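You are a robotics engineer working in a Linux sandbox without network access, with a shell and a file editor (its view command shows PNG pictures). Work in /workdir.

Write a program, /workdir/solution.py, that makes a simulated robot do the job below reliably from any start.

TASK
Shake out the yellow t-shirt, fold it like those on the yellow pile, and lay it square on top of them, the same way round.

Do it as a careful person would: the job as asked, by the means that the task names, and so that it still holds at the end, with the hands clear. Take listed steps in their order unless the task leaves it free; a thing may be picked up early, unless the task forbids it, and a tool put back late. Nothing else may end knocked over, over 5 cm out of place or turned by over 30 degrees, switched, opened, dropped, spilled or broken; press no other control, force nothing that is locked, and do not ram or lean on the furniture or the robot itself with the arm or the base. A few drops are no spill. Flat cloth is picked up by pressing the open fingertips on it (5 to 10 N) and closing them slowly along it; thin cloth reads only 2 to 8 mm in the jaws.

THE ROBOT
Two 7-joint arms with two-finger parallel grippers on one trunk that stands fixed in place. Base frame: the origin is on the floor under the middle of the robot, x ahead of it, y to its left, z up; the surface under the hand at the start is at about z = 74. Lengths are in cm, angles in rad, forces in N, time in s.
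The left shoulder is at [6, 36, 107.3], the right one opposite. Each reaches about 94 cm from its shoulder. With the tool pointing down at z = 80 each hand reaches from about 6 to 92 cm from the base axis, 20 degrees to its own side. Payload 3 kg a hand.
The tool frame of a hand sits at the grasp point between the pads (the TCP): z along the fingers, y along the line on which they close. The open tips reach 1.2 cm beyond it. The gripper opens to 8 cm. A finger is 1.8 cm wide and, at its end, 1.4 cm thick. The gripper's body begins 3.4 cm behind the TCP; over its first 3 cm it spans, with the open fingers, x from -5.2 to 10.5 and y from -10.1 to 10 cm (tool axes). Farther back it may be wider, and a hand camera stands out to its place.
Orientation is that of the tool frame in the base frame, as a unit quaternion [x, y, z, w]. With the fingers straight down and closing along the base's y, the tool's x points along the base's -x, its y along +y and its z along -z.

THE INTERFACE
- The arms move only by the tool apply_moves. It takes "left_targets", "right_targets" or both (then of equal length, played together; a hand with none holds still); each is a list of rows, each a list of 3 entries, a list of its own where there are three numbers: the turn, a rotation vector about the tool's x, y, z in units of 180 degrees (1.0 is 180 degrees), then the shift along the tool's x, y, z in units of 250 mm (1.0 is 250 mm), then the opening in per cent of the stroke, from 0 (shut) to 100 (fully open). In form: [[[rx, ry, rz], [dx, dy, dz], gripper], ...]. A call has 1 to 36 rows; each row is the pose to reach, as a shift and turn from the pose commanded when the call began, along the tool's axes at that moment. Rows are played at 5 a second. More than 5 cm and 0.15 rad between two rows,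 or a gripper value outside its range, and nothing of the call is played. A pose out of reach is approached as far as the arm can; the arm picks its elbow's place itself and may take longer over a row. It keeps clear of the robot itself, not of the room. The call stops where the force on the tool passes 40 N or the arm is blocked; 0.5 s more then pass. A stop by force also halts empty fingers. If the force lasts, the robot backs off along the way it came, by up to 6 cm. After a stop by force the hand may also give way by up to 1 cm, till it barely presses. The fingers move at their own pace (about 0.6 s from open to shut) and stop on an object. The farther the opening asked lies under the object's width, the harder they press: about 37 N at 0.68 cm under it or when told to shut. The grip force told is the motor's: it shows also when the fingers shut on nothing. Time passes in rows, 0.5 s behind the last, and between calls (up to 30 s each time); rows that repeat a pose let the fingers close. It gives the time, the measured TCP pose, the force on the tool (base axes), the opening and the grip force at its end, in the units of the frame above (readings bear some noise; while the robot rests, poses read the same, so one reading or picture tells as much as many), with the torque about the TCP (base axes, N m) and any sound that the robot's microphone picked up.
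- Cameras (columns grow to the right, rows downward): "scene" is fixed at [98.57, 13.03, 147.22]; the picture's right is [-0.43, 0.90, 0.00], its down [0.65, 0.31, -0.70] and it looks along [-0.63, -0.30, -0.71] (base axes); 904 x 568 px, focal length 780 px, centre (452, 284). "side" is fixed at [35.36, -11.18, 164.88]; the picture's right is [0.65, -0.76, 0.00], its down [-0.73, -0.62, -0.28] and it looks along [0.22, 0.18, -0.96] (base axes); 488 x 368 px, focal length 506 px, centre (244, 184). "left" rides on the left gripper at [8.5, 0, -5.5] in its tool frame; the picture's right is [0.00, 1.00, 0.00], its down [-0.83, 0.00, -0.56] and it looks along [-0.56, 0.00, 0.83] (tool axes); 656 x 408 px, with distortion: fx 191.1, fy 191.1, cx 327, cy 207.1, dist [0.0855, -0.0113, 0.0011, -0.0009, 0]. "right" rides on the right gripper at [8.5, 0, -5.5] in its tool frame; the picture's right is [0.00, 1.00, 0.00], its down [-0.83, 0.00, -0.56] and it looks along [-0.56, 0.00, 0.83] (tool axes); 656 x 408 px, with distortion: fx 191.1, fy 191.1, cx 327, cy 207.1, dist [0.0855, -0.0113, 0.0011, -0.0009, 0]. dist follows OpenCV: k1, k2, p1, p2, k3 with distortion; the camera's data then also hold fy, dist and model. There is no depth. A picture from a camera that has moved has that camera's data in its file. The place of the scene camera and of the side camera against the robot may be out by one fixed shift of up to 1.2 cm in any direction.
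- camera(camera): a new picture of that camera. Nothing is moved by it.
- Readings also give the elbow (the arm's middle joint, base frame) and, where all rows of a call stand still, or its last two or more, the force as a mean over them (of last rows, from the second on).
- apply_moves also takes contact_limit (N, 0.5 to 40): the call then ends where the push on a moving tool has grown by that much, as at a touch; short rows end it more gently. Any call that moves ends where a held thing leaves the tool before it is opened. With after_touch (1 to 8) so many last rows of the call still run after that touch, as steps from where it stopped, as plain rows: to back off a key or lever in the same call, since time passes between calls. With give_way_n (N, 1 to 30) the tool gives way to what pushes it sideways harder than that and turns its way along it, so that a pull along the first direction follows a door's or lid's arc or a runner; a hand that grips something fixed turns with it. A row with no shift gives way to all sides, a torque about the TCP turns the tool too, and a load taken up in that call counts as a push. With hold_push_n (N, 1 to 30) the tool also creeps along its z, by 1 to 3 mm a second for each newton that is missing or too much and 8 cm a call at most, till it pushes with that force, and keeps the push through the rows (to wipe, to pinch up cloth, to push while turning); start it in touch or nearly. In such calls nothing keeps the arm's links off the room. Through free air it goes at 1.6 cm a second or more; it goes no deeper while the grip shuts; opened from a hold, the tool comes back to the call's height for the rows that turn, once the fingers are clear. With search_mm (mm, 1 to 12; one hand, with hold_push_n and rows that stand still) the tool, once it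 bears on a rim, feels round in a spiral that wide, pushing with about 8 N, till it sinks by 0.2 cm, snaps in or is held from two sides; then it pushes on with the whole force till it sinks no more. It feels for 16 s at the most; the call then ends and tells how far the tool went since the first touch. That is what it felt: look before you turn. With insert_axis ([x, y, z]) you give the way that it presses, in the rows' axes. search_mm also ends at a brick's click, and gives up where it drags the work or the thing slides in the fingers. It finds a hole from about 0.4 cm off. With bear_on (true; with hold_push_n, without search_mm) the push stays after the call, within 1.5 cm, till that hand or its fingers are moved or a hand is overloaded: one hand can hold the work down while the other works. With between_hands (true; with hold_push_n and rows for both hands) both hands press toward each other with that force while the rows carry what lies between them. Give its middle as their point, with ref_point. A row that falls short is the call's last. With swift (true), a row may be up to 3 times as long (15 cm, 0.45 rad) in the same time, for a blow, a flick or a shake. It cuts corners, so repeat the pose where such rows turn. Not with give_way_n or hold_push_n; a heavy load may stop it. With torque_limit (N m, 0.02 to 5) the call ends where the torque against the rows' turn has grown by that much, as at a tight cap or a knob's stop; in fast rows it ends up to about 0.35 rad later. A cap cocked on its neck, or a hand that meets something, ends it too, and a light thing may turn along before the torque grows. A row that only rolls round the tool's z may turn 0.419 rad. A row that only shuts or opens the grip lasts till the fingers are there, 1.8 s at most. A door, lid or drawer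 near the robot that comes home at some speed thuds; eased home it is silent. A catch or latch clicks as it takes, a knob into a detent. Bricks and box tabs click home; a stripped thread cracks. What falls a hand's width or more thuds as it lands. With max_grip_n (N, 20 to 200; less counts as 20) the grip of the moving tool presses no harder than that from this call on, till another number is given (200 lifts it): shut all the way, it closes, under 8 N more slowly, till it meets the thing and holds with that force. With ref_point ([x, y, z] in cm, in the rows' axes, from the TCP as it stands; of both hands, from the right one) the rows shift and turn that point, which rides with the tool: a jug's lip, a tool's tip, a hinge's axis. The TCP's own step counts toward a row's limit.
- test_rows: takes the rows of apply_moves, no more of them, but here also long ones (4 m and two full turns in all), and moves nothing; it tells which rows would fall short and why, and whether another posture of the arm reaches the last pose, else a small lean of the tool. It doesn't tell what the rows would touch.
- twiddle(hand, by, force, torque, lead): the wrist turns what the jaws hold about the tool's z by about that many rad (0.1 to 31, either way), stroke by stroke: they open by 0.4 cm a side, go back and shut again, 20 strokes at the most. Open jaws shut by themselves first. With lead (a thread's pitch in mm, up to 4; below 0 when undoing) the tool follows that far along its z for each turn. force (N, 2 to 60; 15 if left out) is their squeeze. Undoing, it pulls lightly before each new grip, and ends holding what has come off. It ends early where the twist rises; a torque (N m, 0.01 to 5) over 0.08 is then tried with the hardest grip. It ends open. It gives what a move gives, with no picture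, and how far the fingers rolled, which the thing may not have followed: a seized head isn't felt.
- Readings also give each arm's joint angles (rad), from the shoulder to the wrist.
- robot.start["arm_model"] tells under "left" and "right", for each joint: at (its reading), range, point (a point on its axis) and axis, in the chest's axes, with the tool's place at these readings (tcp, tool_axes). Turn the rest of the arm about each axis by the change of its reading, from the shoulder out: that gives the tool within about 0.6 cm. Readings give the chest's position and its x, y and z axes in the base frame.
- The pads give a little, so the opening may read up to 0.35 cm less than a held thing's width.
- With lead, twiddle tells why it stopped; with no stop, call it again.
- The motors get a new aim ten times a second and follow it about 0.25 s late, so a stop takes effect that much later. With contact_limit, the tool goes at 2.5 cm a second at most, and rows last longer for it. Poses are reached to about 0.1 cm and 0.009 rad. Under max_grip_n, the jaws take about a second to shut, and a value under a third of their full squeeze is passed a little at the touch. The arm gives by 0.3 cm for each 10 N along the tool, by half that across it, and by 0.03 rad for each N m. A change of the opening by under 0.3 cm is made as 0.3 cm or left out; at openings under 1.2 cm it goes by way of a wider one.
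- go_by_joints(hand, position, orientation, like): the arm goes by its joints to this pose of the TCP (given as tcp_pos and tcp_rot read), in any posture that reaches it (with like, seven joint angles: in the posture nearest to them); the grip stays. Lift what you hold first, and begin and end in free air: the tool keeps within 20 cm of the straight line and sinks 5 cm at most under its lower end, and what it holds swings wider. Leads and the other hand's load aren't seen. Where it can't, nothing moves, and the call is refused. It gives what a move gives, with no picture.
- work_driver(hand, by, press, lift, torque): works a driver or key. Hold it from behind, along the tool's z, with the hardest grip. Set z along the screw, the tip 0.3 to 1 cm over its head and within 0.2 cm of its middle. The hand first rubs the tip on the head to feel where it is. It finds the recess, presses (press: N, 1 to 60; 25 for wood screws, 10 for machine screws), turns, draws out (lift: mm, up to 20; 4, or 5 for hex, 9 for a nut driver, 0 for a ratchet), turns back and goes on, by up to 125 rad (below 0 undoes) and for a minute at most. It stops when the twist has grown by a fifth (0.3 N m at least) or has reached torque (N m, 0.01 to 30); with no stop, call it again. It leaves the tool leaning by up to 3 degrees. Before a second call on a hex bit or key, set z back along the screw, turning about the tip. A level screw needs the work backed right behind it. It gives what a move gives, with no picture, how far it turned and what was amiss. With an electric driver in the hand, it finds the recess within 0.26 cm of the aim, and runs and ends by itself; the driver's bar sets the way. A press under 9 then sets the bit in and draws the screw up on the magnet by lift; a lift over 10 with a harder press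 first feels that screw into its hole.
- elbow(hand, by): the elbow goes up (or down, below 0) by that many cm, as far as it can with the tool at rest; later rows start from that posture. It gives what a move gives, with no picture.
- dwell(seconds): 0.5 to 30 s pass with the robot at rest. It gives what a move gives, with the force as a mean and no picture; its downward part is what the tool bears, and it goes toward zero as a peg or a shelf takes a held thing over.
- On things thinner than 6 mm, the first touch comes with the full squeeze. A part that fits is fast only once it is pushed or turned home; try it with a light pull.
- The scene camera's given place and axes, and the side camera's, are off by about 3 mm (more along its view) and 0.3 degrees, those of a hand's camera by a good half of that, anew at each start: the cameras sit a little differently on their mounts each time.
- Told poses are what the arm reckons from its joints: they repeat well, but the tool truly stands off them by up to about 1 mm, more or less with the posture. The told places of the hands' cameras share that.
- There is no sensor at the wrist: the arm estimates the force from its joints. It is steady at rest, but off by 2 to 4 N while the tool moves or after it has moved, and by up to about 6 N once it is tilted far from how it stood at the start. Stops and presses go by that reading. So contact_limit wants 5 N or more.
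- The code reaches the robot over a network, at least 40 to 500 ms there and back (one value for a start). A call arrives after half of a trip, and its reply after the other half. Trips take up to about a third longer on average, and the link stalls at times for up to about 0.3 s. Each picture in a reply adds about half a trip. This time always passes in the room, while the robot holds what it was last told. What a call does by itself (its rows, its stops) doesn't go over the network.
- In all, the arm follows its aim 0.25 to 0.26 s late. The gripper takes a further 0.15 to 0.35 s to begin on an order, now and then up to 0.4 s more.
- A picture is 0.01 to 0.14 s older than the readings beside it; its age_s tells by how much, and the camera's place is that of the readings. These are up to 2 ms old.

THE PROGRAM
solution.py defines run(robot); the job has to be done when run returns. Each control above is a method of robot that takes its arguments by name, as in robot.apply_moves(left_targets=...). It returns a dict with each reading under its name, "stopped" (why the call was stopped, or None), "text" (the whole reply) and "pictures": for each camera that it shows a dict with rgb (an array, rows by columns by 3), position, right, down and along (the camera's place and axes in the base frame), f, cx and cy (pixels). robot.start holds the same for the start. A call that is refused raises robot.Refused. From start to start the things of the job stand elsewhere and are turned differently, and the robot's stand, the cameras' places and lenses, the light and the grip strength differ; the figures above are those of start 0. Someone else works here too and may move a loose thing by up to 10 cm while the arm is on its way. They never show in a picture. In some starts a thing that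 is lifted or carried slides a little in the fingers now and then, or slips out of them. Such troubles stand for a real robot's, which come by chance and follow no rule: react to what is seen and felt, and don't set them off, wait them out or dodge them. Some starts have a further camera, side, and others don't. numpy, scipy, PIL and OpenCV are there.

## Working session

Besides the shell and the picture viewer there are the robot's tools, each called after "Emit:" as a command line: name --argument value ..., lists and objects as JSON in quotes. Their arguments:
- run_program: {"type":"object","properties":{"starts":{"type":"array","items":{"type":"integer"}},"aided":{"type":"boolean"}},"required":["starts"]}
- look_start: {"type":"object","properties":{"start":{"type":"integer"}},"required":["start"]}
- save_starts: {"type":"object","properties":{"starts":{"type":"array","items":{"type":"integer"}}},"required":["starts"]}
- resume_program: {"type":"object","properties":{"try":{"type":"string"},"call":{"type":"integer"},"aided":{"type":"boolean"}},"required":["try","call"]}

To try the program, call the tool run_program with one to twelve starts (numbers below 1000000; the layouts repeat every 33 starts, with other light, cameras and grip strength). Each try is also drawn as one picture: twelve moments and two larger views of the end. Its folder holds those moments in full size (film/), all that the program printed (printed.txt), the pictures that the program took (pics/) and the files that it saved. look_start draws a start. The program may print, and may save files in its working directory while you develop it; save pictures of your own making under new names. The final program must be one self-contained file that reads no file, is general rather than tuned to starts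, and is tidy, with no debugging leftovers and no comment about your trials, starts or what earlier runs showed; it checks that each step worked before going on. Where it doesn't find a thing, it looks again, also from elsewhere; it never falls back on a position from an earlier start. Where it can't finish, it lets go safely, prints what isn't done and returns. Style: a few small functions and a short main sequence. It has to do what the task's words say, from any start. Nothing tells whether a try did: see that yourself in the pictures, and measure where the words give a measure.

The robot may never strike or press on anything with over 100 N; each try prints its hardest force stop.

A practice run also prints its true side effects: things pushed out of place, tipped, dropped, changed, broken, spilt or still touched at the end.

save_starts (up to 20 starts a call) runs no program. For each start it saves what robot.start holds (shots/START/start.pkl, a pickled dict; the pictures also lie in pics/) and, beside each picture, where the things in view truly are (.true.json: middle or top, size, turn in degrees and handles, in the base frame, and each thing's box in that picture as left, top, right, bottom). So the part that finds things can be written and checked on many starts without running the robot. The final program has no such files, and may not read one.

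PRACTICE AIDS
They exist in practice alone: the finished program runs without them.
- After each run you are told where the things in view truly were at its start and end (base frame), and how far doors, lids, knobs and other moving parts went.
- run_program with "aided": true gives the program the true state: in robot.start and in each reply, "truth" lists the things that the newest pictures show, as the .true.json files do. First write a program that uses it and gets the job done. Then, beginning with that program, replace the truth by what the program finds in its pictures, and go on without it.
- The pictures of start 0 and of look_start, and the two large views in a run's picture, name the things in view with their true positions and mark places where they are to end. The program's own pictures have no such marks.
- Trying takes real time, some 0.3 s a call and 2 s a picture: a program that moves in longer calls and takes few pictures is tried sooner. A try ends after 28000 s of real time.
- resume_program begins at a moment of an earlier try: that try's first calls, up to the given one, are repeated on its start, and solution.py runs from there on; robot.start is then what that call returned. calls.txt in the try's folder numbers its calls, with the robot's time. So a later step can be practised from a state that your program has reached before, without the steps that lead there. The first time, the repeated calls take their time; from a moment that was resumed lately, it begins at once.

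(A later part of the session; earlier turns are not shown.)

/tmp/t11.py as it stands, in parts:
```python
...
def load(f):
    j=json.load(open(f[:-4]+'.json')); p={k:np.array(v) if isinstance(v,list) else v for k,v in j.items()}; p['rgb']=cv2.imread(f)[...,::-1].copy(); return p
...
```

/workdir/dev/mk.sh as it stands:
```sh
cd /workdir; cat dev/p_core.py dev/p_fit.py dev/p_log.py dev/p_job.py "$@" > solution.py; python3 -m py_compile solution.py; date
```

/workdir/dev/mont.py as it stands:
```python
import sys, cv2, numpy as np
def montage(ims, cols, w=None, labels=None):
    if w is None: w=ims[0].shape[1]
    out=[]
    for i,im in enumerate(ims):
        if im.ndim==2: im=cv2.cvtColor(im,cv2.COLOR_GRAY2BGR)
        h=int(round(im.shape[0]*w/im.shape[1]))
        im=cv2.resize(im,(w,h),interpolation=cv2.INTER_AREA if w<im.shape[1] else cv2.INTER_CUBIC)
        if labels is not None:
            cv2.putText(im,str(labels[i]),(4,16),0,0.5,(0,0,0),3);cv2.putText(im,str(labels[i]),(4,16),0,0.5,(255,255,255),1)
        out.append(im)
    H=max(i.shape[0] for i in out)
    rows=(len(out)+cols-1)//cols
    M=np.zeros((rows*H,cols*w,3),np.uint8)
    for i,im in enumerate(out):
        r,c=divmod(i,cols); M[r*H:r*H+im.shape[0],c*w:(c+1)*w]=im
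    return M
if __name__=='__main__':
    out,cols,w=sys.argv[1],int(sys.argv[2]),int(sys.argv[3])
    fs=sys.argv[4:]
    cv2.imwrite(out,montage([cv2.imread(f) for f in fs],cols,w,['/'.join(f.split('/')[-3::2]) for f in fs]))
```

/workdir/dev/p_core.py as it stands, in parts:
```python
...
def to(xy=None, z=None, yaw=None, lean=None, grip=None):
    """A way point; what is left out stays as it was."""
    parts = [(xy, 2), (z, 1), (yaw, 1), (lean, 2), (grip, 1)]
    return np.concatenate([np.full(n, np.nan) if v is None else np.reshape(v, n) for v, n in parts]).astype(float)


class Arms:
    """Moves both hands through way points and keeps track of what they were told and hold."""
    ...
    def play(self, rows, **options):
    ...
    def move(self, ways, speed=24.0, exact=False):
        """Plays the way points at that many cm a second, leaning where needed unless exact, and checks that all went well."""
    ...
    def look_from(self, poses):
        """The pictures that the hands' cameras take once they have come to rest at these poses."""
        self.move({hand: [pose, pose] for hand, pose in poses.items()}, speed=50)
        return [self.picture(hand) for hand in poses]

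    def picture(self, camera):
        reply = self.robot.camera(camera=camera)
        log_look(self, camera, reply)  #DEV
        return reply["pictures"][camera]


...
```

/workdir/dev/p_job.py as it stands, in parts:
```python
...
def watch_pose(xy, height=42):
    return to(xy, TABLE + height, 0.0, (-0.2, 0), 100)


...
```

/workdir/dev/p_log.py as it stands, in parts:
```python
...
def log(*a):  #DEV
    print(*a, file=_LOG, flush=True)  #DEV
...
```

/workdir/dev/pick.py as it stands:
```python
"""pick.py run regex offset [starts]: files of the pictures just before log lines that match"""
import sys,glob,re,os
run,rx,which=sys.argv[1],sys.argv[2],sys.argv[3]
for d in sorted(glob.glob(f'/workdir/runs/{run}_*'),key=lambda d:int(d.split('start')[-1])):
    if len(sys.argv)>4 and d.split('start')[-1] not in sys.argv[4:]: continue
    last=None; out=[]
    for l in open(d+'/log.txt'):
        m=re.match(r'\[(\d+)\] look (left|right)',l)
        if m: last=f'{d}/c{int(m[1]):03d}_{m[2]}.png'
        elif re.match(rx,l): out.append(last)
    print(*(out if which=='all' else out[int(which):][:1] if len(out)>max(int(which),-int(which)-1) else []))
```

View /tmp/a.png

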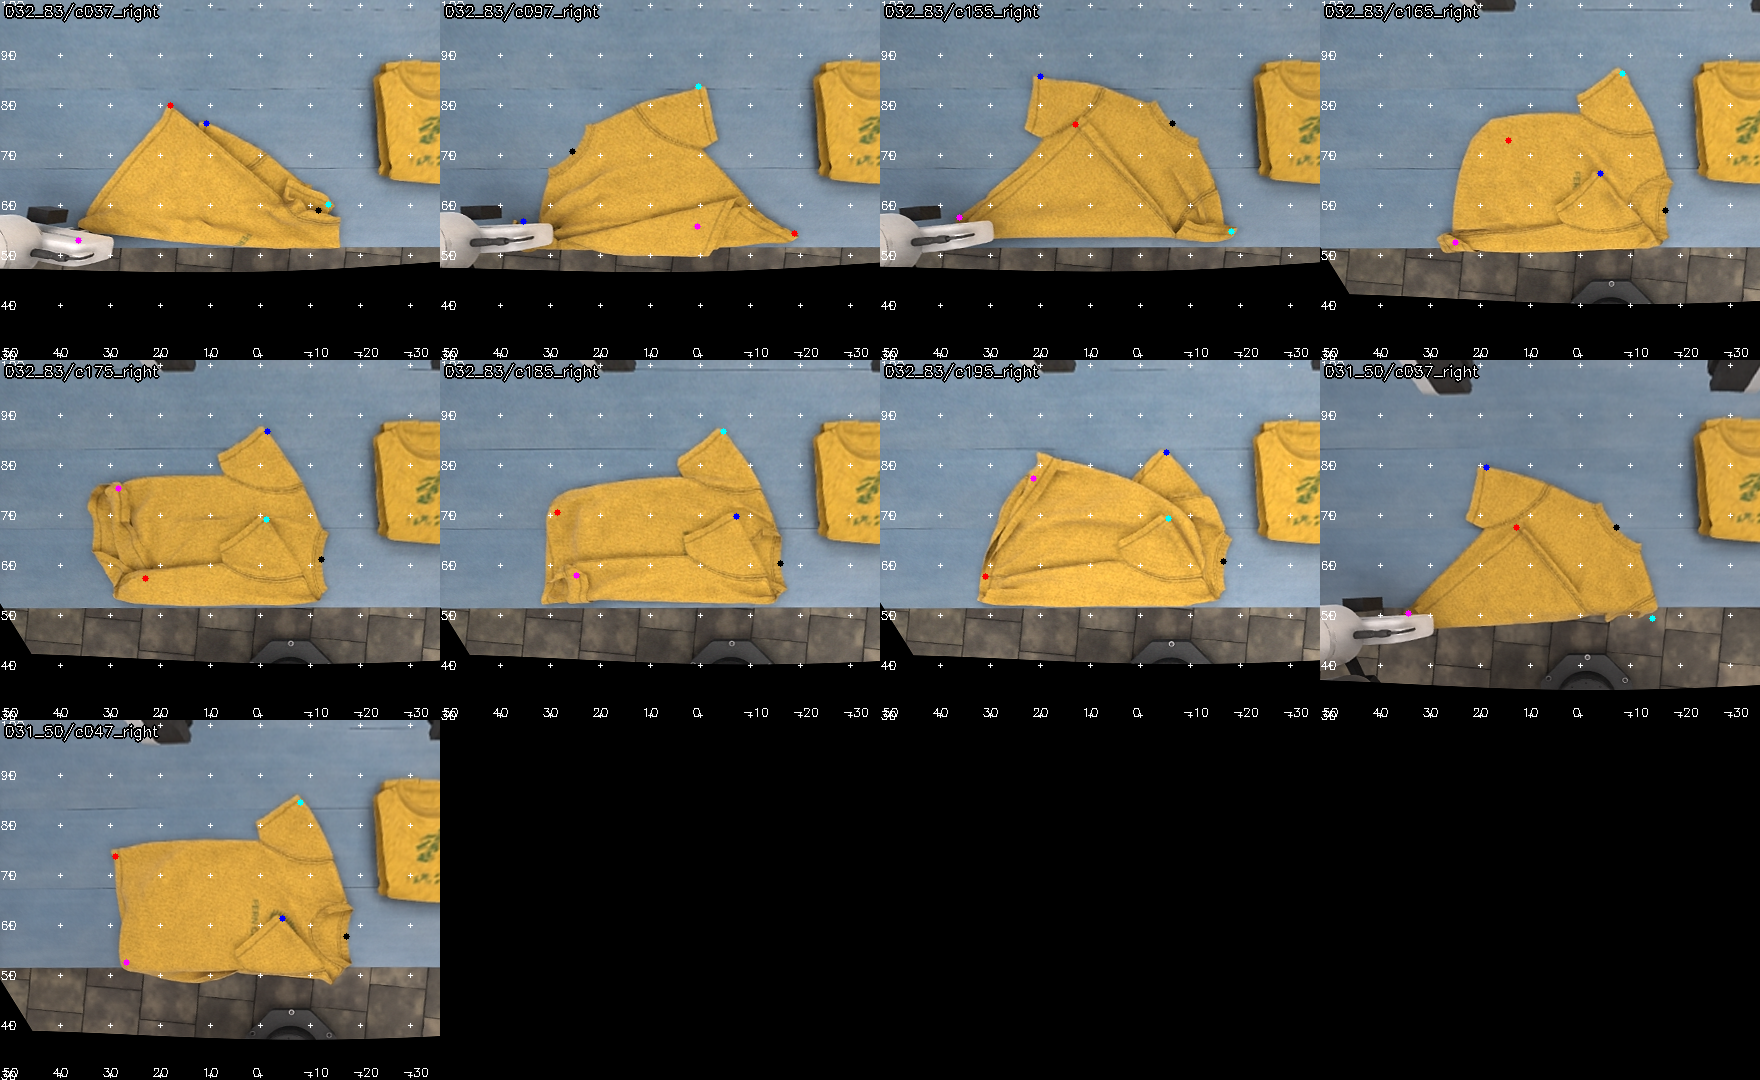

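```bash
cd /workdir; sed -n '40,85p' runs/032_start83/log.txt | cut -c1-230; ls runs/032_start83 | head -60; C=55,8 BOX=26,40,0.2 python3 dev/tv.py /tmp/a.png 4 $(python3 dev/pick.py 032 '^strip' all 81 73)
```

```text
[36] t=92.0 w=971 n=5 g29 swift r:[69.2, -2.0, 115.6] y0.00 L-0.09,0.06 F[0.6, 0.7, 0.4] o7.98 q[0.4, 0.2, 0.0, 0.5] 
[37] look right own [[79.9, 18.0, 75.0], [52.9, 36.2, 75.4], [76.3, 10.6, 74.5], [60.1, -13.8, 75.1]] neck [58.9, -11.6, 74.2] open 0.5 top 77.5{} PILE[]
fit [40.3, -9.9] 51.8 {'coll': (0.0, 0.0), 'shou': (0.0, 0.2), 'slee': (0.0, 0.0), 'cuff': (0.0, 0.0), 'armp': (0.0, 0.0), 'side': (0.0, 0.6), 'hem': (0.9, 0.8)} [16.2, 44.4]
next tip [77.5, 17.6]
SETBACK the shirt hangs over the table's edge
[38] t=95.1 w=996 n=2 g31 r:[69.3, -2.0, 118.7] y0.00 L-0.04,0.09 F[0.2, -0.6, 1.0] o3.62 q[0.4, 0.2, 0.0, 0.5] 
[39] t=97.9 w=1020 n=7 g38 swift r:[42.3, -48.0, 111.9] y0.00 L0.00,0.00 F[0.3, -0.1, 1.7] o3.62 q[-0.1, -0.2, -0.1, -0.2] 
[40] t=104.8 w=1084 n=26 g51 l:[79.6, 13.4, 81.8] y0.00 L0.00,0.00 F[-0.4, 0.2, 0.3] o0.24 q[0.3, 0.1, -0.1, 0.3] 
[41] t=106.9 w=1104 n=3 g50 l:[79.5, 13.4, 89.7] y0.00 L0.00,0.00 F[-0.2, 0.2, -1.2] o3.64 q[0.2, 0.1, -0.1, 0.3] 
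[42] t=109.4 w=1105 n=7 g48 swift l:[41.8, 51.8, 111.8] y0.00 L0.00,0.00 F[0.6, -0.2, 1.0] o3.64 q[-0.2, -0.2, -0.1, -0.3] 
[43] t=112.0 w=1107 n=5 g51 swift r:[78.0, -33.4, 109.6] y0.00 L-0.15,0.00 F[-0.7, 0.5, 0.7] o7.96 q[0.1, -0.0, 0.0, 0.0] 
[44] look right own [[61.0, 30.7, 78.2], [79.6, 9.9, 75.0], [60.2, 32.2, 74.1], [80.5, 36.5, 74.1]] neck [67.0, 34.9, 74.3] open 0.23 top 81.4{} PILE[([76.0, -33.3], -89.0), ([76.8, -32.8], -91.0)]
pile [75.7, -33.5] -3.117 [20.4, 22.7] 0.95
[45] t=114.7 w=1111 n=5 g14 swift l:[67.6, 26.0, 115.7] y0.00 L-0.20,0.00 F[-0.6, 0.7, 0.5] o8.0 q[0.1, 0.1, -0.0, 0.2] r:[68.0, -10.0, 115.7] y0.00 L-0.20,0.00 F[-0.5, 1.5, 0.5] o7.96 q[0.3, 0.0, 0.1, 0.4] 
[46] look left own [[61.0, 30.7, 78.2], [79.6, 9.9, 75.0], [60.2, 32.2, 74.1], [80.5, 36.5, 74.1]] neck [67.0, 34.9, 74.3] open 0.23 top 81.4{} PILE[]
[47] look right own [[61.0, 30.7, 78.2], [79.6, 9.9, 75.0], [60.2, 32.2, 74.1], [80.5, 36.5, 74.1]] neck [67.0, 34.9, 74.3] open 0.23 top 81.4{} PILE[]
[48] t=117.2 w=1116 n=2 g14 swift l:[67.6, 26.0, 115.7] y0.00 L-0.20,0.00 F[-0.8, 0.7, 0.5] o8.0 q[0.1, 0.1, -0.0, 0.2] r:[68.0, -10.0, 115.7] y0.00 L-0.20,0.00 F[-0.9, 1.0, 0.2] o7.96 q[0.3, 0.0, 0.1, 0.4] 
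[49] look left own [[61.0, 30.7, 78.2], [79.6, 9.9, 75.0], [60.2, 32.2, 74.1], [80.5, 36.5, 74.1]] neck [67.0, 34.9, 74.3] open 0.23 top 81.4{} PILE[]
[50] look right own [[61.0, 30.7, 78.2], [79.6, 9.9, 75.0], [60.2, 32.2, 74.1], [80.5, 36.5, 74.1]] neck [67.0, 34.9, 74.3] open 0.23 top 81.4{} PILE[]
[51] t=120.2 w=1120 n=4 g19 swift l:[66.8, 39.3, 84.2] y-1.05 L0.00,0.00 F[-1.0, -0.1, 1.7] o4.4 q[-0.2, 0.1, -0.1, -1.0] 
[52] t=121.6 w=1129 n=3 g34 l:[66.8, 39.4, 76.0] y-1.05 L0.00,0.00 F[0.1, -1.3, 3.0] o4.4 q[-0.2, 0.1, -0.2, -1.0] 
[53] t=125.4 w=1169 n=11 g36 hold_push_n l:[66.9, 39.4, 75.9] y-1.05 L0.00,0.00 F[-0.3, 0.0, 3.7] o0.72 q[-0.2, 0.1, -0.2, -1.0] STOP stopped in row 10 (left hand): the held thing left the tool; the commanded pose is now the
[54] t=131.3 w=1242 n=1 g36 l:[66.9, 39.4, 75.9] y-1.05 L0.00,0.00 F[-0.9, 0.0, 3.3] o0.64 q[-0.2, 0.1, -0.2, -1.0] 
[55] t=137.6 w=1334 n=26 g35 r:[42.2, -48.0, 111.8] y0.00 L0.00,0.00 F[-0.9, -0.4, 0.9] o7.96 q[-0.0, -0.3, -0.2, -0.2] l:[66.7, -4.5, 135.8] y0.00 L0.39,-0.26 F[-0.3, -0.7, -0.5] o0.48 q[0.4, 0.3, -0.2, 0.6] 
[56] t=141.0 w=1380 n=8 g35 swift l:[66.8, -4.5, 135.7] y0.00 L0.39,-0.26 F[-0.5, 0.6, 1.4] o0.48 q[0.4, 0.3, -0.1, 0.6] 
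[57] t=146.7 w=1429 n=20 g29 l:[66.7, 42.5, 101.9] y0.00 L0.00,0.00 F[0.1, -0.5, -1.1] o0.48 q[-0.1, 0.0, 0.0, -0.1] 
[58] t=149.0 w=1456 n=6 g30 swift r:[62.9, -8.5, 107.7] y0.00 L-0.20,0.00 F[-0.8, -0.8, 0.0] o7.96 q[0.3, 0.1, 0.0, 0.4] 
[59] look right own [[65.0, 37.1, 96.5], [75.8, 35.4, 75.4], [64.2, 39.7, 92.9], [69.6, 49.3, 74.1]] neck [64.2, 46.4, 90.4] open 0.1 top 103.3{} PILE[([76.0, -33.3], -89.0), ([76.8, -32.8], -91.0)]
SETBACK the shirt is not in view
[60] t=151.6 w=1478 n=2 g30 r:[62.9, -8.5, 110.7] y0.00 L-0.20,0.00 F[-0.4, 0.6, 1.9] o3.6 q[0.3, 0.1, 0.0, 0.4] 
[61] t=153.5 w=1497 n=5 g36 swift r:[42.2, -48.0, 111.8] y0.00 L0.00,0.00 F[0.5, 1.3, 1.0] o3.6 q[-0.0, -0.3, -0.1, -0.2] 
[62] t=158.6 w=1550 n=21 g51 l:[79.7, 12.7, 82.1] y0.00 L0.00,0.00 F[0.2, -0.2, 0.6] o0.48 q[0.2, 0.1, -0.1, 0.4] 
[63] t=160.7 w=1577 n=3 g50 l:[79.6, 12.8, 89.8] y0.00 L0.00,0.00 F[0.0, -0.2, 0.1] o3.58 q[0.2, 0.1, -0.1, 0.4] 
[64] t=163.4 w=1587 n=7 g48 swift l:[41.9, 52.0, 111.9] y0.00 L0.00,0.00 F[-0.8, -0.6, 0.3] o3.58 q[-0.3, -0.1, -0.1, -0.4] 
[65] t=165.8 w=1588 n=5 g51 swift r:[77.9, -33.4, 109.5] y0.00 L-0.15,0.00 F[0.0, 1.0, 0.2] o8.0 q[0.1, -0.1, 0.1, 0.0] 
[66] look right own [[82.3, 5.4, 74.2], [78.4, 22.4, 74.6], [75.6, 8.9, 75.2], [75.3, 32.8, 74.1]] neck [75.0, 21.4, 77.7] open 0.23 top 81.7{} PILE[([76.0, -33.3], -89.0), ([76.8, -32.8], -91.0)]
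pile [75.7, -33.5] -3.117 [20.4, 22.7] 0.95
[67] t=168.4 w=1592 n=5 g14 swift l:[67.7, 25.9, 115.8] y0.00 L-0.20,0.00 F[0.1, 0.5, -0.8] o7.96 q[0.0, 0.2, -0.0, 0.2] r:[68.0, -10.0, 115.7] y0.00 L-0.20,0.00 F[-0.7, 1.0, 0.5] o8.0 q[0.4, -0.0, 0.1, 0.4] 
[68] look left own [[82.3, 5.4, 74.2], [78.4, 22.4, 74.6], [75.6, 8.9, 75.2], [75.3, 32.8, 74.1]] neck [75.0, 21.4, 77.7] open 0.23 top 81.7{} PILE[]
[69] look right own [[82.3, 5.4, 74.2], [78.4, 22.4, 74.6], [75.6, 8.9, 75.2], [75.3, 32.8, 74.1]] neck [75.0, 21.4, 77.7] open 0.23 top 81.7{} PILE[]
[70] t=171.0 w=1597 n=2 g14 swift l:[67.7, 26.0, 115.9] y0.00 L-0.20,0.00 F[-0.2, 0.1, -0.7] o7.96 q[0.0, 0.2, -0.0, 0.2] r:[68.0, -10.0, 115.7] y0.00 L-0.20,0.00 F[-0.7, 0.7, 0.7] o8.0 q[0.4, -0.0, 0.1, 0.4] 
[71] look left own [[82.3, 5.4, 74.2], [78.4, 22.4, 74.6], [75.6, 8.9, 75.2], [75.3, 32.8, 74.1]] neck [75.0, 21.4, 77.7] open 0.23 top 81.7{} PILE[]
[72] look right own [[82.3, 5.4, 74.2], [78.4, 22.4, 74.6], [75.6, 8.9, 75.2], [75.3, 32.8, 74.1]] neck [75.0, 21.4, 77.7] open 0.23 top 81.7{} PILE[]
[73] t=174.0 w=1601 n=4 g17 swift l:[74.5, 31.9, 84.4] y-1.39 L0.00,0.00 F[0.0, -0.2, 1.0] o4.4 q[-0.2, 0.3, -0.3, -1.2] 
[74] t=175.5 w=1606 n=3 g28 l:[74.4, 32.0, 75.9] y-1.39 L0.00,0.00 F[-1.0, -0.7, 1.1] o4.4 q[-0.2, 0.2, -0.3, -1.2] 
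[75] t=183.6 w=1666 n=11 g30 hold_push_n l:[74.5, 32.0, 75.6] y-1.39 L0.00,-0.00 F[1.3, -0.1, 6.8] o0.62 q[-0.2, 0.2, -0.3, -1.2] 
c002_left.json
c002_left.png
c003_right.json
c003_right.png
c005_right.json
c005_right.png
c007_right.json
c007_right.png
c009_right.json
c009_right.png
c011_left.json
c011_left.png
c012_right.json
c012_right.png
c020_right.json
c020_right.png
c030_right.json
c030_right.png
c037_right.json
c037_right.png
c044_right.json
c044_right.png
c046_left.json
c046_left.png
c047_right.json
c047_right.png
c049_left.json
c049_left.png
c050_right.json
c050_right.png
c059_right.json
c059_right.png
c066_right.json
c066_right.png
c068_left.json
c068_left.png
c069_right.json
c069_right.png
c071_left.json
c071_left.png
c072_right.json
c072_right.png
c080_right.json
c080_right.png
c090_right.json
c090_right.png
c097_right.json
c097_right.png
c104_right.json
c104_right.png
c106_left.json
c106_left.png
c107_right.json
c107_right.png
c109_left.json
c109_left.png
c110_right.json
c110_right.png
c118_right.json
c118_right.png
```

View /tmp/a.png

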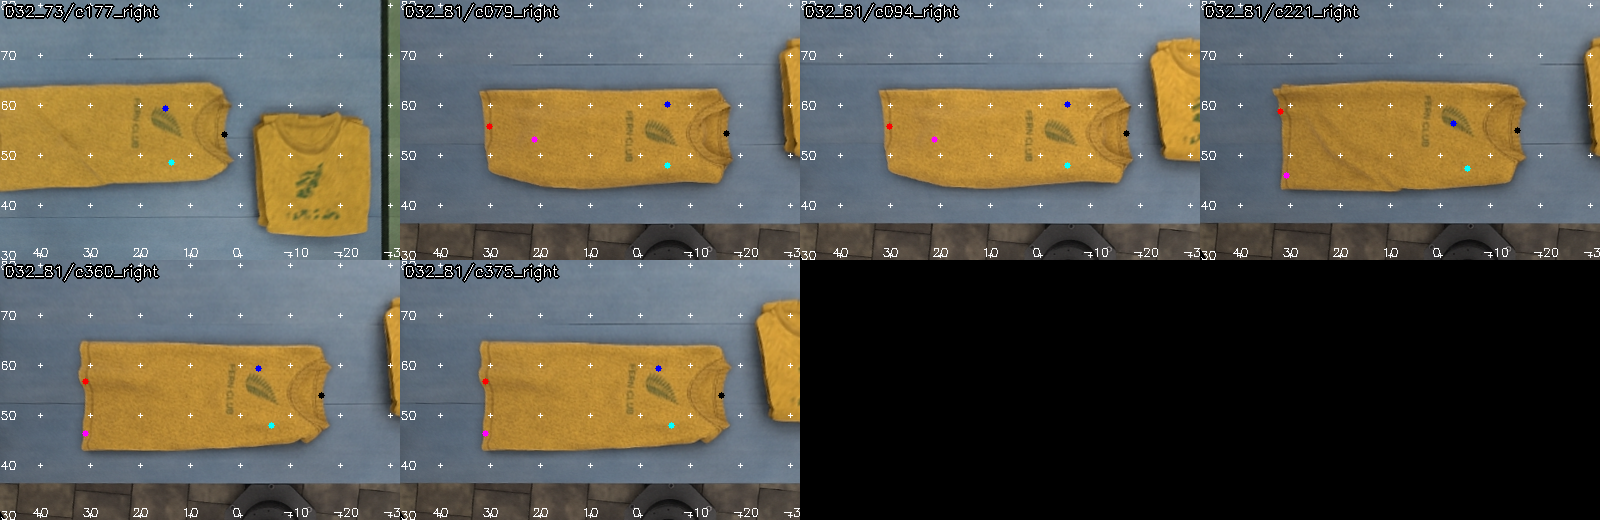

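```bash
cd /workdir; for d in runs/032_*; do echo -n "$d "; grep -B1 '^stack' $d/log.txt | grep look | sed 's/.*neck/neck/' | cut -c1-150; done; cat runs/032_start38/printed.txt | tail -20; ls runs/032_start38/film
```

```text
runs/032_start38 neck [56.7, -29.2, 78.7] open 0.27 top 81.9{} PILE[([46.0, -28.3], -89.0), ([46.8, -27.8], -91.0)]
runs/032_start46 neck [66.6, -29.0, 78.4] open 0.27 top 81.9{} PILE[([56.0, -28.3], -89.0), ([56.8, -27.8], -91.0)]
runs/032_start49 neck [61.8, -18.4, 78.3] open 0.26 top 82.3{} PILE[([51.0, -18.3], -89.0), ([51.8, -17.8], -91.0)]
runs/032_start53 neck [62.6, -41.5, 78.3] open 0.28 top 82.2{} PILE[([50.9, -41.8], -85.0), ([52.0, -41.5], -85.0)]
runs/032_start59 neck [71.7, -31.2, 78.3] open 0.27 top 82.1{} PILE[([60.3, -32.5], -85.0), ([61.6, -32.4], -86.0)]
runs/032_start60 neck [71.4, -33.5, 78.8] open 0.27 top 81.6{} PILE[([60.3, -32.3], -85.0), ([61.5, -32.2], -86.0)]
runs/032_start69 neck [71.2, -31.7, 78.3] open 0.26 top 82.1{} PILE[([60.4, -32.8], -84.0), ([61.5, -32.9], -84.0)]
runs/032_start70 neck [61.9, -18.7, 78.3] open 0.28 top 82.0{} PILE[([51.0, -18.3], -89.0), ([51.8, -17.8], -91.0)]
runs/032_start73 neck [57.1, -15.3, 78.6] open 0.29 top 81.8{} PILE[([45.9, -13.3], -89.0), ([46.8, -12.8], -91.0)]
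runs/032_start81 neck [70.0, -32.1, 78.3] open 0.27 top 82.2{} PILE[([60.5, -33.4], -85.0), ([61.7, -33.3], -86.0)]
runs/032_start83 runs/032_start91 neck [75.6, -27.4, 78.3] open 0.27 top 82.3{} PILE[([64.7, -29.1], -81.0), ([65.8, -28.8], -81.0)]
00_0s.png
01_13s.png
02_38s.png
03_53s.png
04_66s.png
05_89s.png
06_107s.png
07_130s.png
08_149s.png
09_168s.png
10_196s.png
11_197s.png
```

```bash
cd /workdir; python3 - <<'E'
import cv2,glob,numpy as np,json,re
out=[]
for d in sorted(glob.glob('runs/032_*')):
    fs=sorted(glob.glob(d+'/c*_scene.png'))
    if 'start83' in d: continue
    f=fs[-1]; im=cv2.imread(f); p=json.load(open(f[:-3]+'json'))
    L=open(d+'/log.txt').read()
    m=re.findall(r'PILE\[\(\[([-\d.]+), ([-\d.]+)\]',L)[-1]
    P=np.array([float(m[0]),float(m[1]),79.])-p['position']
    u=p['f']*(P@p['right'])/(P@p['along'])+p['cx']; v=p['f']*(P@p['down'])/(P@p['along'])+p['cy']
    s=p['f']/(P@p['along'])*22
    M=np.array([[240/s,0,240-u*240/s],[0,240/s,190-v*240/s]])
    o=cv2.warpAffine(im,M,(480,380),flags=cv2.INTER_CUBIC); cv2.putText(o,d[5:],(5,15),0,0.5,(0,0,255),1); out.append(o)
while len(out)%4: out.append(out[0]*0)
cv2.imwrite('/tmp/a.png',np.vstack([np.hstack(out[i:i+4]) for i in range(0,len(out),4)]))
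E
```

```text
(no output)
```

View /tmp/a.png

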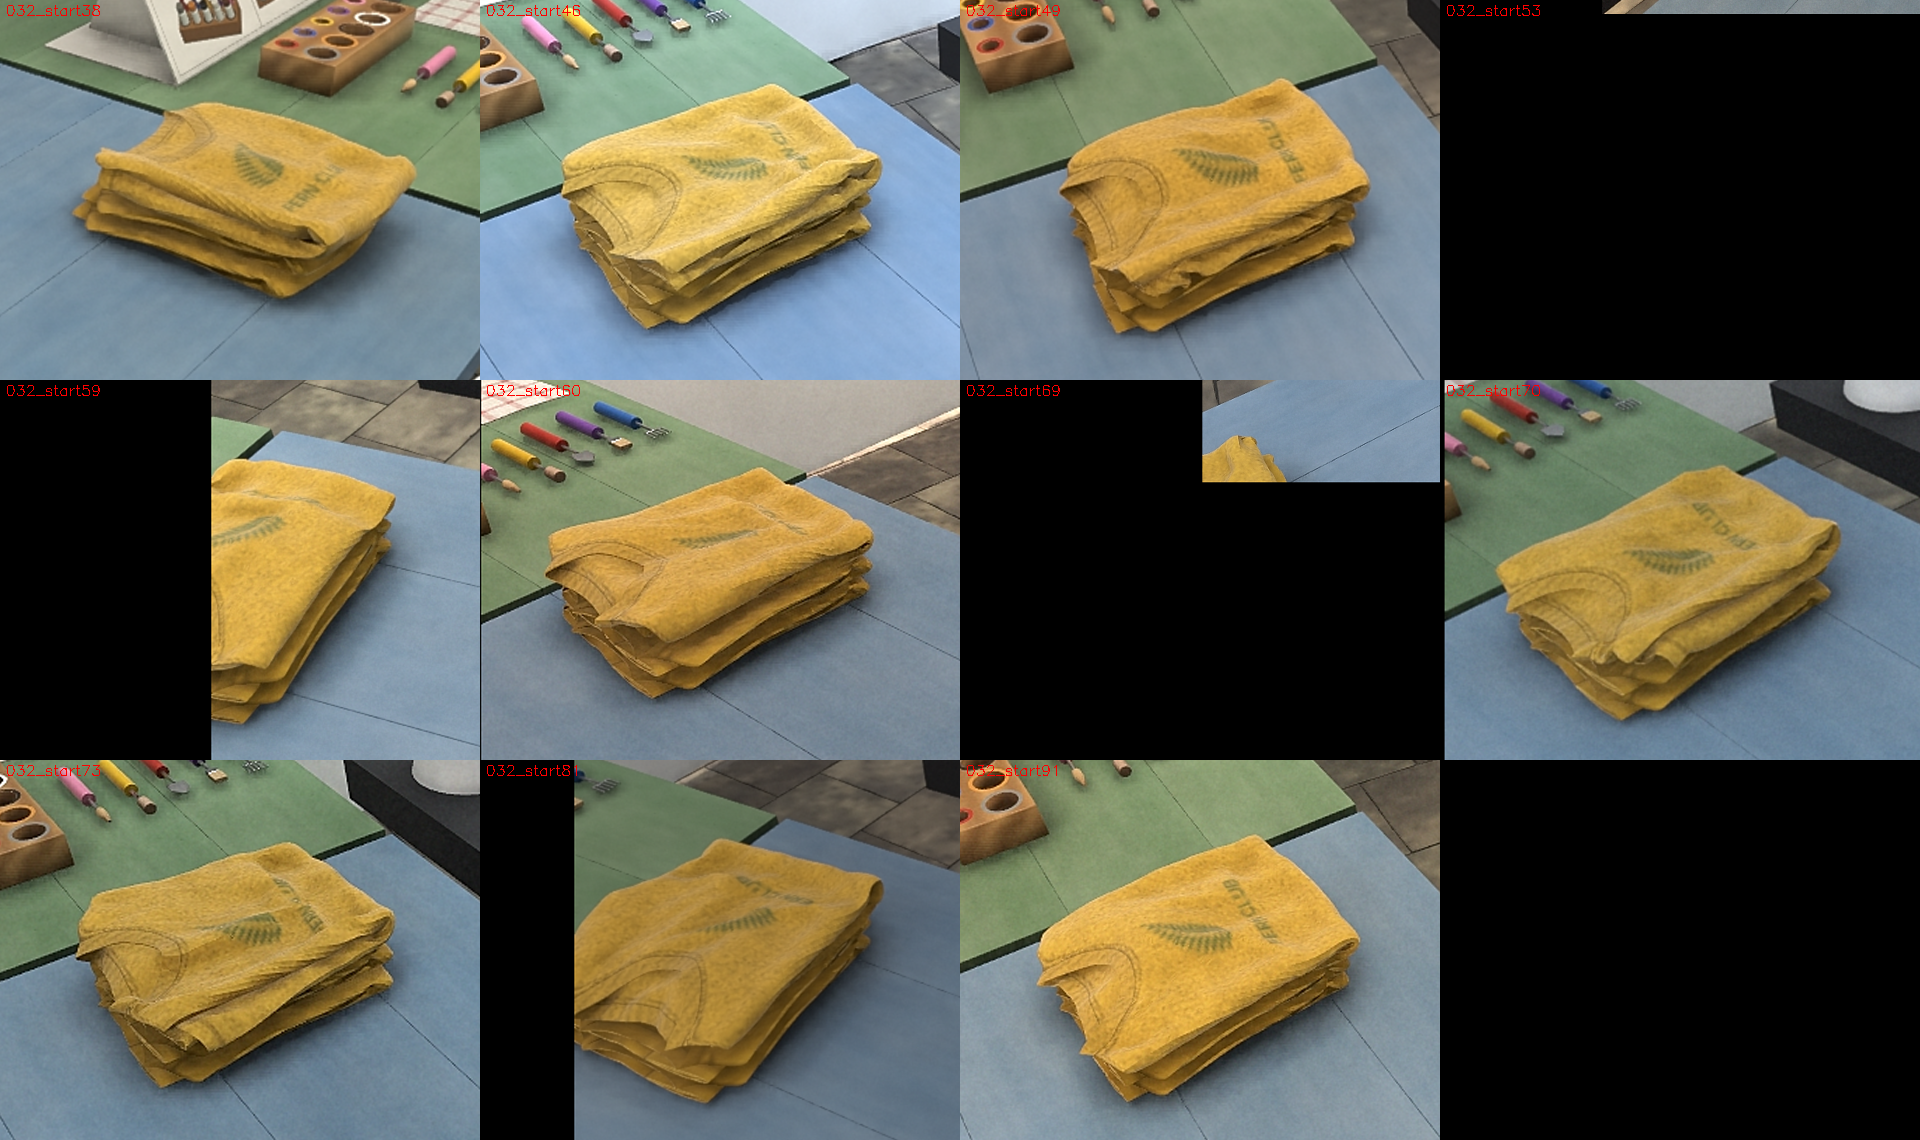

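```bash
cd /workdir; tail -12 runs/032_start60/log.txt | cut -c1-200; grep -n -B3 -A3 '^stack' runs/032_start60/log.txt | cut -c1-200; tail -5 runs/032_start38/calls.txt; grep -n "^\[8[0-9]\]" runs/032_start60/log.txt | cut -c1-120; sed -n '80,90p' runs/032_start60/calls.txt
```

```text
[96] t=229.1 w=1791 n=2 g51 r:[60.9, -25.7, 75.7] y1.57 L0.00,-0.35 F[1.0, 0.5, 0.0] o7.96 q[0.2, -0.0, -0.6, -0.8] 
[97] t=230.7 w=1793 n=4 g49 r:[60.8, -23.1, 89.6] y1.57 L0.00,-0.35 F[0.2, 0.4, -0.8] o7.96 q[0.2, 0.1, -0.5, -0.9] 
[98] t=232.7 w=1794 n=5 g51 swift r:[62.7, -38.4, 109.8] y0.00 L-0.20,0.00 F[0.5, 1.4, -1.3] o7.96 q[0.1, -0.1, 0.0, -0.0] 
[99] look right own [[70.1, -36.8, 78.7], [69.6, -43.7, 79.0], [64.2, -36.7, 80.2], [63.2, -43.5, 80.0]] neck [70.3, -41.4, 78.7] open 0.27 top 81.6{} PILE[([59.5, -38.3], -94.0), ([60.3, -39.0], -95.
pile [59.6, -39.3] 3.009 [22.5, 25.4] 0.93
[100] t=234.8 w=1797 n=2 g54 l:[42.0, 52.1, 114.6] y0.00 L0.00,0.00 F[2.5, 2.0, 3.6] o3.63 q[0.2, -0.5, -0.3, -0.1] r:[62.7, -38.4, 112.8] y0.00 L-0.20,0.00 F[1.0, 1.3, -0.3] o3.63 q[0.1, -0.1, 0.0, -
[101] t=236.1 w=1798 n=2 g53 swift l:[42.0, 52.1, 111.6] y0.00 L0.00,0.00 F[1.1, 0.8, 3.2] o3.63 q[0.3, -0.6, -0.3, -0.1] 
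[102] t=237.8 w=1800 n=4 g48 swift r:[41.8, -47.9, 111.6] y0.00 L0.00,0.00 F[2.1, 0.4, -1.3] o3.63 q[-0.0, -0.2, -0.1, -0.2] 
[103] t=239.5 w=1801 n=4 g50 swift r:[61.4, -39.2, 109.7] y0.00 L-0.20,0.00 F[0.5, 2.1, -0.8] o7.99 q[0.1, -0.1, 0.0, -0.1] 
[104] look right own [[70.1, -36.8, 78.7], [69.6, -43.7, 79.0], [64.2, -36.7, 80.2], [63.2, -43.5, 80.0]] neck [70.3, -41.4, 78.7] open 0.27 top 81.6{} PILE[([59.5, -38.3], -94.0), ([60.3, -39.0], -95
[105] look scene own [[70.1, -36.8, 78.7], [69.6, -43.7, 79.0], [64.2, -36.7, 80.2], [63.2, -43.5, 80.0]] neck [70.3, -41.4, 78.7] open 0.27 top 81.6{} PILE[([59.5, -38.3], -94.0), ([60.3, -39.0], -95
END None
97-[82] t=205.9 w=1718 n=9 g16 swift l:[41.9, 52.0, 111.6] y0.00 L0.00,0.00 F[1.5, 0.9, 0.7] o4.03 q[0.3, -0.6, -0.3, -0.1] 
98-[83] t=208.1 w=1720 n=6 g53 swift r:[62.0, -32.4, 109.7] y0.00 L-0.20,0.00 F[0.5, 0.2, -0.9] o7.99 q[0.2, -0.1, 0.0, 0.1] 
99-[84] look right own [[70.4, -29.0, 78.8], [71.0, -35.9, 79.0], [64.6, -29.8, 80.2], [64.7, -36.7, 80.0]] neck [71.4, -33.5, 78.8] open 0.27 top 81.6{} PILE[([60.3, -32.3], -85.0), ([61.5, -32.2], -
100:stack [0.3, -1.4] [1.9, 0.8] [22.1, 25.0] bulge 0.9 405 [0.9, -0.5]
101-[85] look scene own [[70.4, -29.0, 78.8], [71.0, -35.9, 79.0], [64.6, -29.8, 80.2], [64.7, -36.7, 80.0]] neck [71.4, -33.5, 78.8] open 0.27 top 81.6{} PILE[([60.3, -32.3], -85.0), ([61.5, -32.2], 
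102-[86] t=211.2 w=1727 n=2 g53 l:[41.9, 52.0, 114.6] y0.00 L0.00,0.00 F[0.9, 3.5, 0.8] o3.63 q[0.2, -0.5, -0.3, -0.1] r:[62.0, -32.4, 112.7] y0.00 L-0.20,0.00 F[1.0, 1.4, -0.2] o3.55 q[0.2, -0.1, 0.0
103-[87] t=212.5 w=1728 n=2 g52 swift l:[42.0, 52.0, 111.7] y0.00 L0.00,0.00 F[1.3, 1.5, 0.2] o3.63 q[0.3, -0.6, -0.3, -0.1] 
81 193.4 s apply_moves
82 194.7 s apply_moves
83 196.2 s apply_moves
84 196.4 s camera
85 196.7 s camera
95:[80] t=201.1 w=1690 n=20 g6 l:[49.8, -27.7, 80.8] y-1.48 L0.03,-0.38 F[2.6, 2.9, 4.0] o0.52 q[1.0, -0.0, 0.5, -0.9] r
96:[81] t=203.3 w=1715 n=3 g7 l:[49.8, -27.7, 88.6] y-1.48 L0.03,-0.38 F[0.9, 1.6, 1.0] o4.03 q[1.0, -0.1, 0.4, -0.8] r:
97:[82] t=205.9 w=1718 n=9 g16 swift l:[41.9, 52.0, 111.6] y0.00 L0.00,0.00 F[1.5, 0.9, 0.7] o4.03 q[0.3, -0.6, -0.3, -0
98:[83] t=208.1 w=1720 n=6 g53 swift r:[62.0, -32.4, 109.7] y0.00 L-0.20,0.00 F[0.5, 0.2, -0.9] o7.99 q[0.2, -0.1, 0.0, 
99:[84] look right own [[70.4, -29.0, 78.8], [71.0, -35.9, 79.0], [64.6, -29.8, 80.2], [64.7, -36.7, 80.0]] neck [71.4, 
101:[85] look scene own [[70.4, -29.0, 78.8], [71.0, -35.9, 79.0], [64.6, -29.8, 80.2], [64.7, -36.7, 80.0]] neck [71.4,
102:[86] t=211.2 w=1727 n=2 g53 l:[41.9, 52.0, 114.6] y0.00 L0.00,0.00 F[0.9, 3.5, 0.8] o3.63 q[0.2, -0.5, -0.3, -0.1] r
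103:[87] t=212.5 w=1728 n=2 g52 swift l:[42.0, 52.0, 111.7] y0.00 L0.00,0.00 F[1.3, 1.5, 0.2] o3.63 q[0.3, -0.6, -0.3, -
104:[88] t=214.9 w=1730 n=4 g48 swift r:[41.9, -47.8, 111.7] y0.00 L0.00,0.00 F[0.3, 1.3, -0.6] o3.55 q[-0.0, -0.3, -0.2
105:[89] t=217.3 w=1732 n=4 g50 swift r:[62.1, -32.5, 109.7] y0.00 L-0.20,0.00 F[1.1, 1.0, -0.7] o7.96 q[0.2, -0.1, 0.0,
80 201.1 s apply_moves
81 203.3 s apply_moves
82 205.9 s apply_moves
83 208.1 s apply_moves
84 208.4 s camera
85 208.9 s camera
86 211.2 s apply_moves
87 212.5 s apply_moves
88 214.9 s apply_moves
89 217.3 s apply_moves
90 217.6 s camera
```

```bash
cd /workdir; grep -n -B2 -A2 '^stack' runs/032_start46/log.txt | cut -c1-200; cp dev/p_job.py dev/p_job_032.py; cp dev/p_core.py dev/p_core_032.py; cat > /tmp/o_pat.py <<'E'

def run(robot):
    arms = Arms(robot)
    mid = np.array([55.4, -28.5])
    def look():
        arms.look_from({"right": watch_pose(mid + [2, 0], 36)}); arms.picture("scene")
    look()
    for x, hold in ((45.5, 6), (50, 6)):
        for dy in (-2.7, 2.7):
            xy = np.array([x, mid[1] + dy])
            arms.move({"right": [to(xy, 88, 0.0, (0, 0), 100), to(z=83.5)]})
            arms.play([{"right": arms.pose["right"].copy()}] * (hold + 12), hold_push_n=8)
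            arms.move({"right": [to(z=88)]})
        look()
    robot.dwell(seconds=5)
    look()
E
sh dev/mk.sh /tmp/o_pat.py
```

```text
84-[71] t=171.7 w=1598 n=5 g51 swift r:[57.7, -28.4, 109.8] y0.00 L-0.20,0.00 F[-0.6, 0.9, 0.2] o7.96 q[-0.0, 0.1, 0.0, 0.1] 
85-[72] look right own [[66.6, -22.0, 78.6], [65.1, -33.7, 79.7], [59.1, -24.9, 78.7], [60.3, -31.6, 80.3]] neck [66.6, -29.0, 78.4] open 0.27 top 81.9{} PILE[([56.0, -28.3], -89.0), ([56.8, -27.8], -
86:stack [-0.8, -0.8] [0.6, 1.1] [21.8, 24.5] bulge 0.5 481 [0.1, -0.3]
87-[73] look scene own [[66.6, -22.0, 78.6], [65.1, -33.7, 79.7], [59.1, -24.9, 78.7], [60.3, -31.6, 80.3]] neck [66.6, -29.0, 78.4] open 0.27 top 81.9{} PILE[([56.0, -28.3], -89.0), ([56.8, -27.8], -
88-[74] t=174.3 w=1603 n=2 g51 l:[42.1, 54.2, 114.9] y0.00 L0.00,0.00 F[-0.4, 0.0, -0.4] o3.6 q[0.3, -0.6, -0.4, -0.1] r:[57.7, -28.4, 112.7] y0.00 L-0.20,0.00 F[0.5, 0.9, 1.1] o3.6 q[-0.0, 0.1, 0.0, 
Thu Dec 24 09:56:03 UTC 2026
```

Emit:
resume_program --try "032_start46" --call 73 --aided true

```text
start 46: the program ran to its end; ended at 217 s after 25 calls; force stops 0; side effects: none; picture: runs/033_start46/film.png
truly, at the start (base frame, cm): yellow t-shirt middle [64.5, 18.8, 77.0], its own corners (two of the hem, then the upper outer ends) [[56.6, 19.9, 74.2], [63.8, 15.8, 74.5], [64.4, 10.2, 74.1], [58.0, 27.0, 74.1]], the middle of its top edge [74.7, 17.6, 74.9], 18% lying open; folded yellow t-shirt middle [56.0, -28.3, 77.1], turned -89.0 degrees; folded yellow t-shirt middle [56.8, -27.8, 75.0], turned -91.0 degrees; potted nerve plant middle [39.0, 61.5, 77.3], turned -90.0 degrees; glasshouse roof middle [49.0, 69.0, 77.3], turned -90.0 degrees; eaves frame middle [63.0, 69.0, 74.5], turned -90.0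 degrees; potted moss middle [39.0, 69.0, 76.5], turned -90.0 degrees
truly, at the end (base frame, cm): yellow t-shirt middle [54.6, -28.4, 79.3], its own corners (two of the hem, then the upper outer ends) [[66.6, -22.0, 78.6], [65.1, -33.7, 79.7], [59.1, -24.9, 78.7], [60.3, -31.7, 80.2]], the middle of its top edge [66.6, -28.9, 78.5], 28% lying open; folded yellow t-shirt middle [56.0, -28.3, 77.1], turned -89.0 degrees; folded yellow t-shirt middle [56.8, -27.8, 75.0], turned -91.0 degrees; potted nerve plant middle [39.0, 61.5, 77.3], turned -90.0 degrees; potted moss middle [39.0, 69.0, 76.5], turned -90.0 degrees; glasshouse roof middle [49.0, 69.0, 77.3], turned -90.0 degrees
```

```bash
cd /workdir; cut -c1-220 runs/033_start46/log.txt; python3 dev/mont.py /tmp/a.png 2 904 runs/033_start46/c*_scene.png
```

```text
[1] t=173.7 w=579 n=2 g51 swift r:[57.4, -28.5, 110.0] y0.00 L-0.20,0.00 F[-0.6, 2.1, 0.3] o7.96 q[-0.0, 0.1, 0.0, 0.1] 
[2] look right own [[66.6, -22.0, 78.6], [65.1, -33.7, 79.7], [59.1, -24.9, 78.7], [60.3, -31.6, 80.3]] neck [66.6, -29.0, 78.4] open 0.27 top 81.9{} PILE[([56.0, -28.3], -89.0), ([56.8, -27.8], -91.0)]
[3] look scene own [[66.6, -22.0, 78.6], [65.1, -33.7, 79.7], [59.1, -24.9, 78.7], [60.3, -31.6, 80.3]] neck [66.6, -29.0, 78.4] open 0.27 top 81.9{} PILE[([56.0, -28.3], -89.0), ([56.8, -27.8], -91.0)]
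[4] t=176.7 w=582 n=7 g51 r:[45.4, -31.1, 83.5] y0.00 L0.00,0.00 F[-0.3, 1.0, 0.4] o7.96 q[-0.0, 0.1, -0.0, 0.1] 
[5] t=181.1 w=598 n=18 g52 hold_push_n r:[45.4, -31.1, 80.8] y-0.00 L0.00,-0.00 F[0.5, 0.4, 2.9] o7.96 q[0.0, 0.1, -0.1, 0.2] MISS 2.7 
[6] t=182.3 w=603 n=2 g51 r:[45.5, -31.1, 88.0] y-0.00 L0.00,-0.00 F[-0.8, 2.8, 0.2] o7.96 q[-0.0, 0.1, 0.0, 0.1] 
[7] t=183.8 w=604 n=3 g50 r:[45.5, -25.8, 83.5] y0.00 L0.00,0.00 F[-0.3, 0.5, -0.3] o7.96 q[0.0, 0.2, -0.1, 0.3] 
[8] t=188.2 w=623 n=18 g50 hold_push_n r:[45.6, -25.7, 80.2] y0.00 L0.00,0.01 F[-0.8, -0.3, 7.5] o7.96 q[0.1, 0.2, -0.1, 0.3] MISS 3.3 
[9] t=189.4 w=628 n=2 g50 r:[45.6, -25.7, 87.7] y0.00 L0.00,0.01 F[1.0, 2.1, -0.2] o7.96 q[0.0, 0.2, 0.0, 0.2] 
[10] t=190.9 w=628 n=4 g51 swift r:[57.4, -28.4, 109.8] y0.00 L-0.20,0.00 F[0.7, 1.3, 0.9] o7.96 q[-0.0, 0.2, 0.0, 0.1] 
[11] look right own [[66.6, -22.0, 78.6], [65.1, -33.7, 79.7], [59.1, -24.9, 78.7], [60.3, -31.6, 80.3]] neck [66.6, -29.0, 78.4] open 0.28 top 81.7{} PILE[([56.0, -28.3], -89.0), ([56.8, -27.8], -91.0)]
[12] look scene own [[66.6, -22.0, 78.6], [65.1, -33.7, 79.7], [59.1, -24.9, 78.7], [60.3, -31.6, 80.3]] neck [66.6, -29.0, 78.4] open 0.28 top 81.7{} PILE[([56.0, -28.3], -89.0), ([56.8, -27.8], -91.0)]
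[13] t=193.7 w=632 n=6 g51 r:[49.9, -31.2, 83.3] y0.00 L0.00,0.00 F[0.5, 1.9, 0.3] o7.96 q[-0.0, 0.1, -0.1, 0.2] 
[14] t=198.1 w=650 n=18 g52 hold_push_n r:[50.0, -31.2, 80.3] y0.00 L-0.01,-0.01 F[-0.5, 0.8, 4.0] o7.96 q[-0.0, 0.1, -0.1, 0.2] MISS 3.2 
[15] t=199.3 w=657 n=2 g52 r:[49.9, -31.2, 87.7] y0.00 L-0.01,-0.01 F[-0.1, 0.4, -0.1] o7.96 q[-0.0, 0.1, -0.0, 0.1] 
[16] t=200.8 w=659 n=3 g51 r:[49.9, -25.8, 83.3] y0.00 L0.00,0.00 F[-1.0, 3.1, 1.0] o7.96 q[0.0, 0.2, -0.1, 0.3] 
[17] t=205.2 w=677 n=18 g51 hold_push_n r:[50.0, -25.8, 80.2] y-0.00 L0.00,0.01 F[-1.2, 1.7, 7.4] o7.96 q[0.1, 0.1, -0.1, 0.3] MISS 3.3 
[18] t=206.4 w=684 n=2 g51 r:[49.9, -25.8, 87.6] y-0.00 L0.00,0.01 F[-0.6, 0.6, 0.2] o7.96 q[0.0, 0.2, -0.0, 0.2] 
[19] t=208.0 w=686 n=4 g51 swift r:[57.3, -28.3, 109.7] y0.00 L-0.20,0.00 F[-0.7, 1.8, 0.8] o7.96 q[-0.0, 0.2, 0.0, 0.1] 
[20] look right own [[66.6, -22.0, 78.6], [65.1, -33.7, 79.7], [59.1, -24.9, 78.7], [60.3, -31.7, 80.2]] neck [66.6, -28.9, 78.5] open 0.28 top 81.7{} PILE[([56.0, -28.3], -89.0), ([56.8, -27.8], -91.0)]
[21] look scene own [[66.6, -22.0, 78.6], [65.1, -33.7, 79.7], [59.1, -24.9, 78.7], [60.3, -31.7, 80.2]] neck [66.6, -28.9, 78.5] open 0.28 top 81.7{} PILE[([56.0, -28.3], -89.0), ([56.8, -27.8], -91.0)]
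[22] t=215.8 w=691 n=2 g51 swift r:[57.3, -28.3, 109.7] y0.00 L-0.20,0.00 F[-0.7, 1.6, 0.8] o7.96 q[-0.0, 0.2, 0.0, 0.1] 
[23] look right own [[66.6, -22.0, 78.6], [65.1, -33.7, 79.7], [59.1, -24.9, 78.7], [60.3, -31.7, 80.2]] neck [66.6, -28.9, 78.5] open 0.28 top 81.7{} PILE[([56.0, -28.3], -89.0), ([56.8, -27.8], -91.0)]
[24] look scene own [[66.6, -22.0, 78.6], [65.1, -33.7, 79.7], [59.1, -24.9, 78.7], [60.3, -31.7, 80.2]] neck [66.6, -28.9, 78.5] open 0.28 top 81.7{} PILE[([56.0, -28.3], -89.0), ([56.8, -27.8], -91.0)]
```

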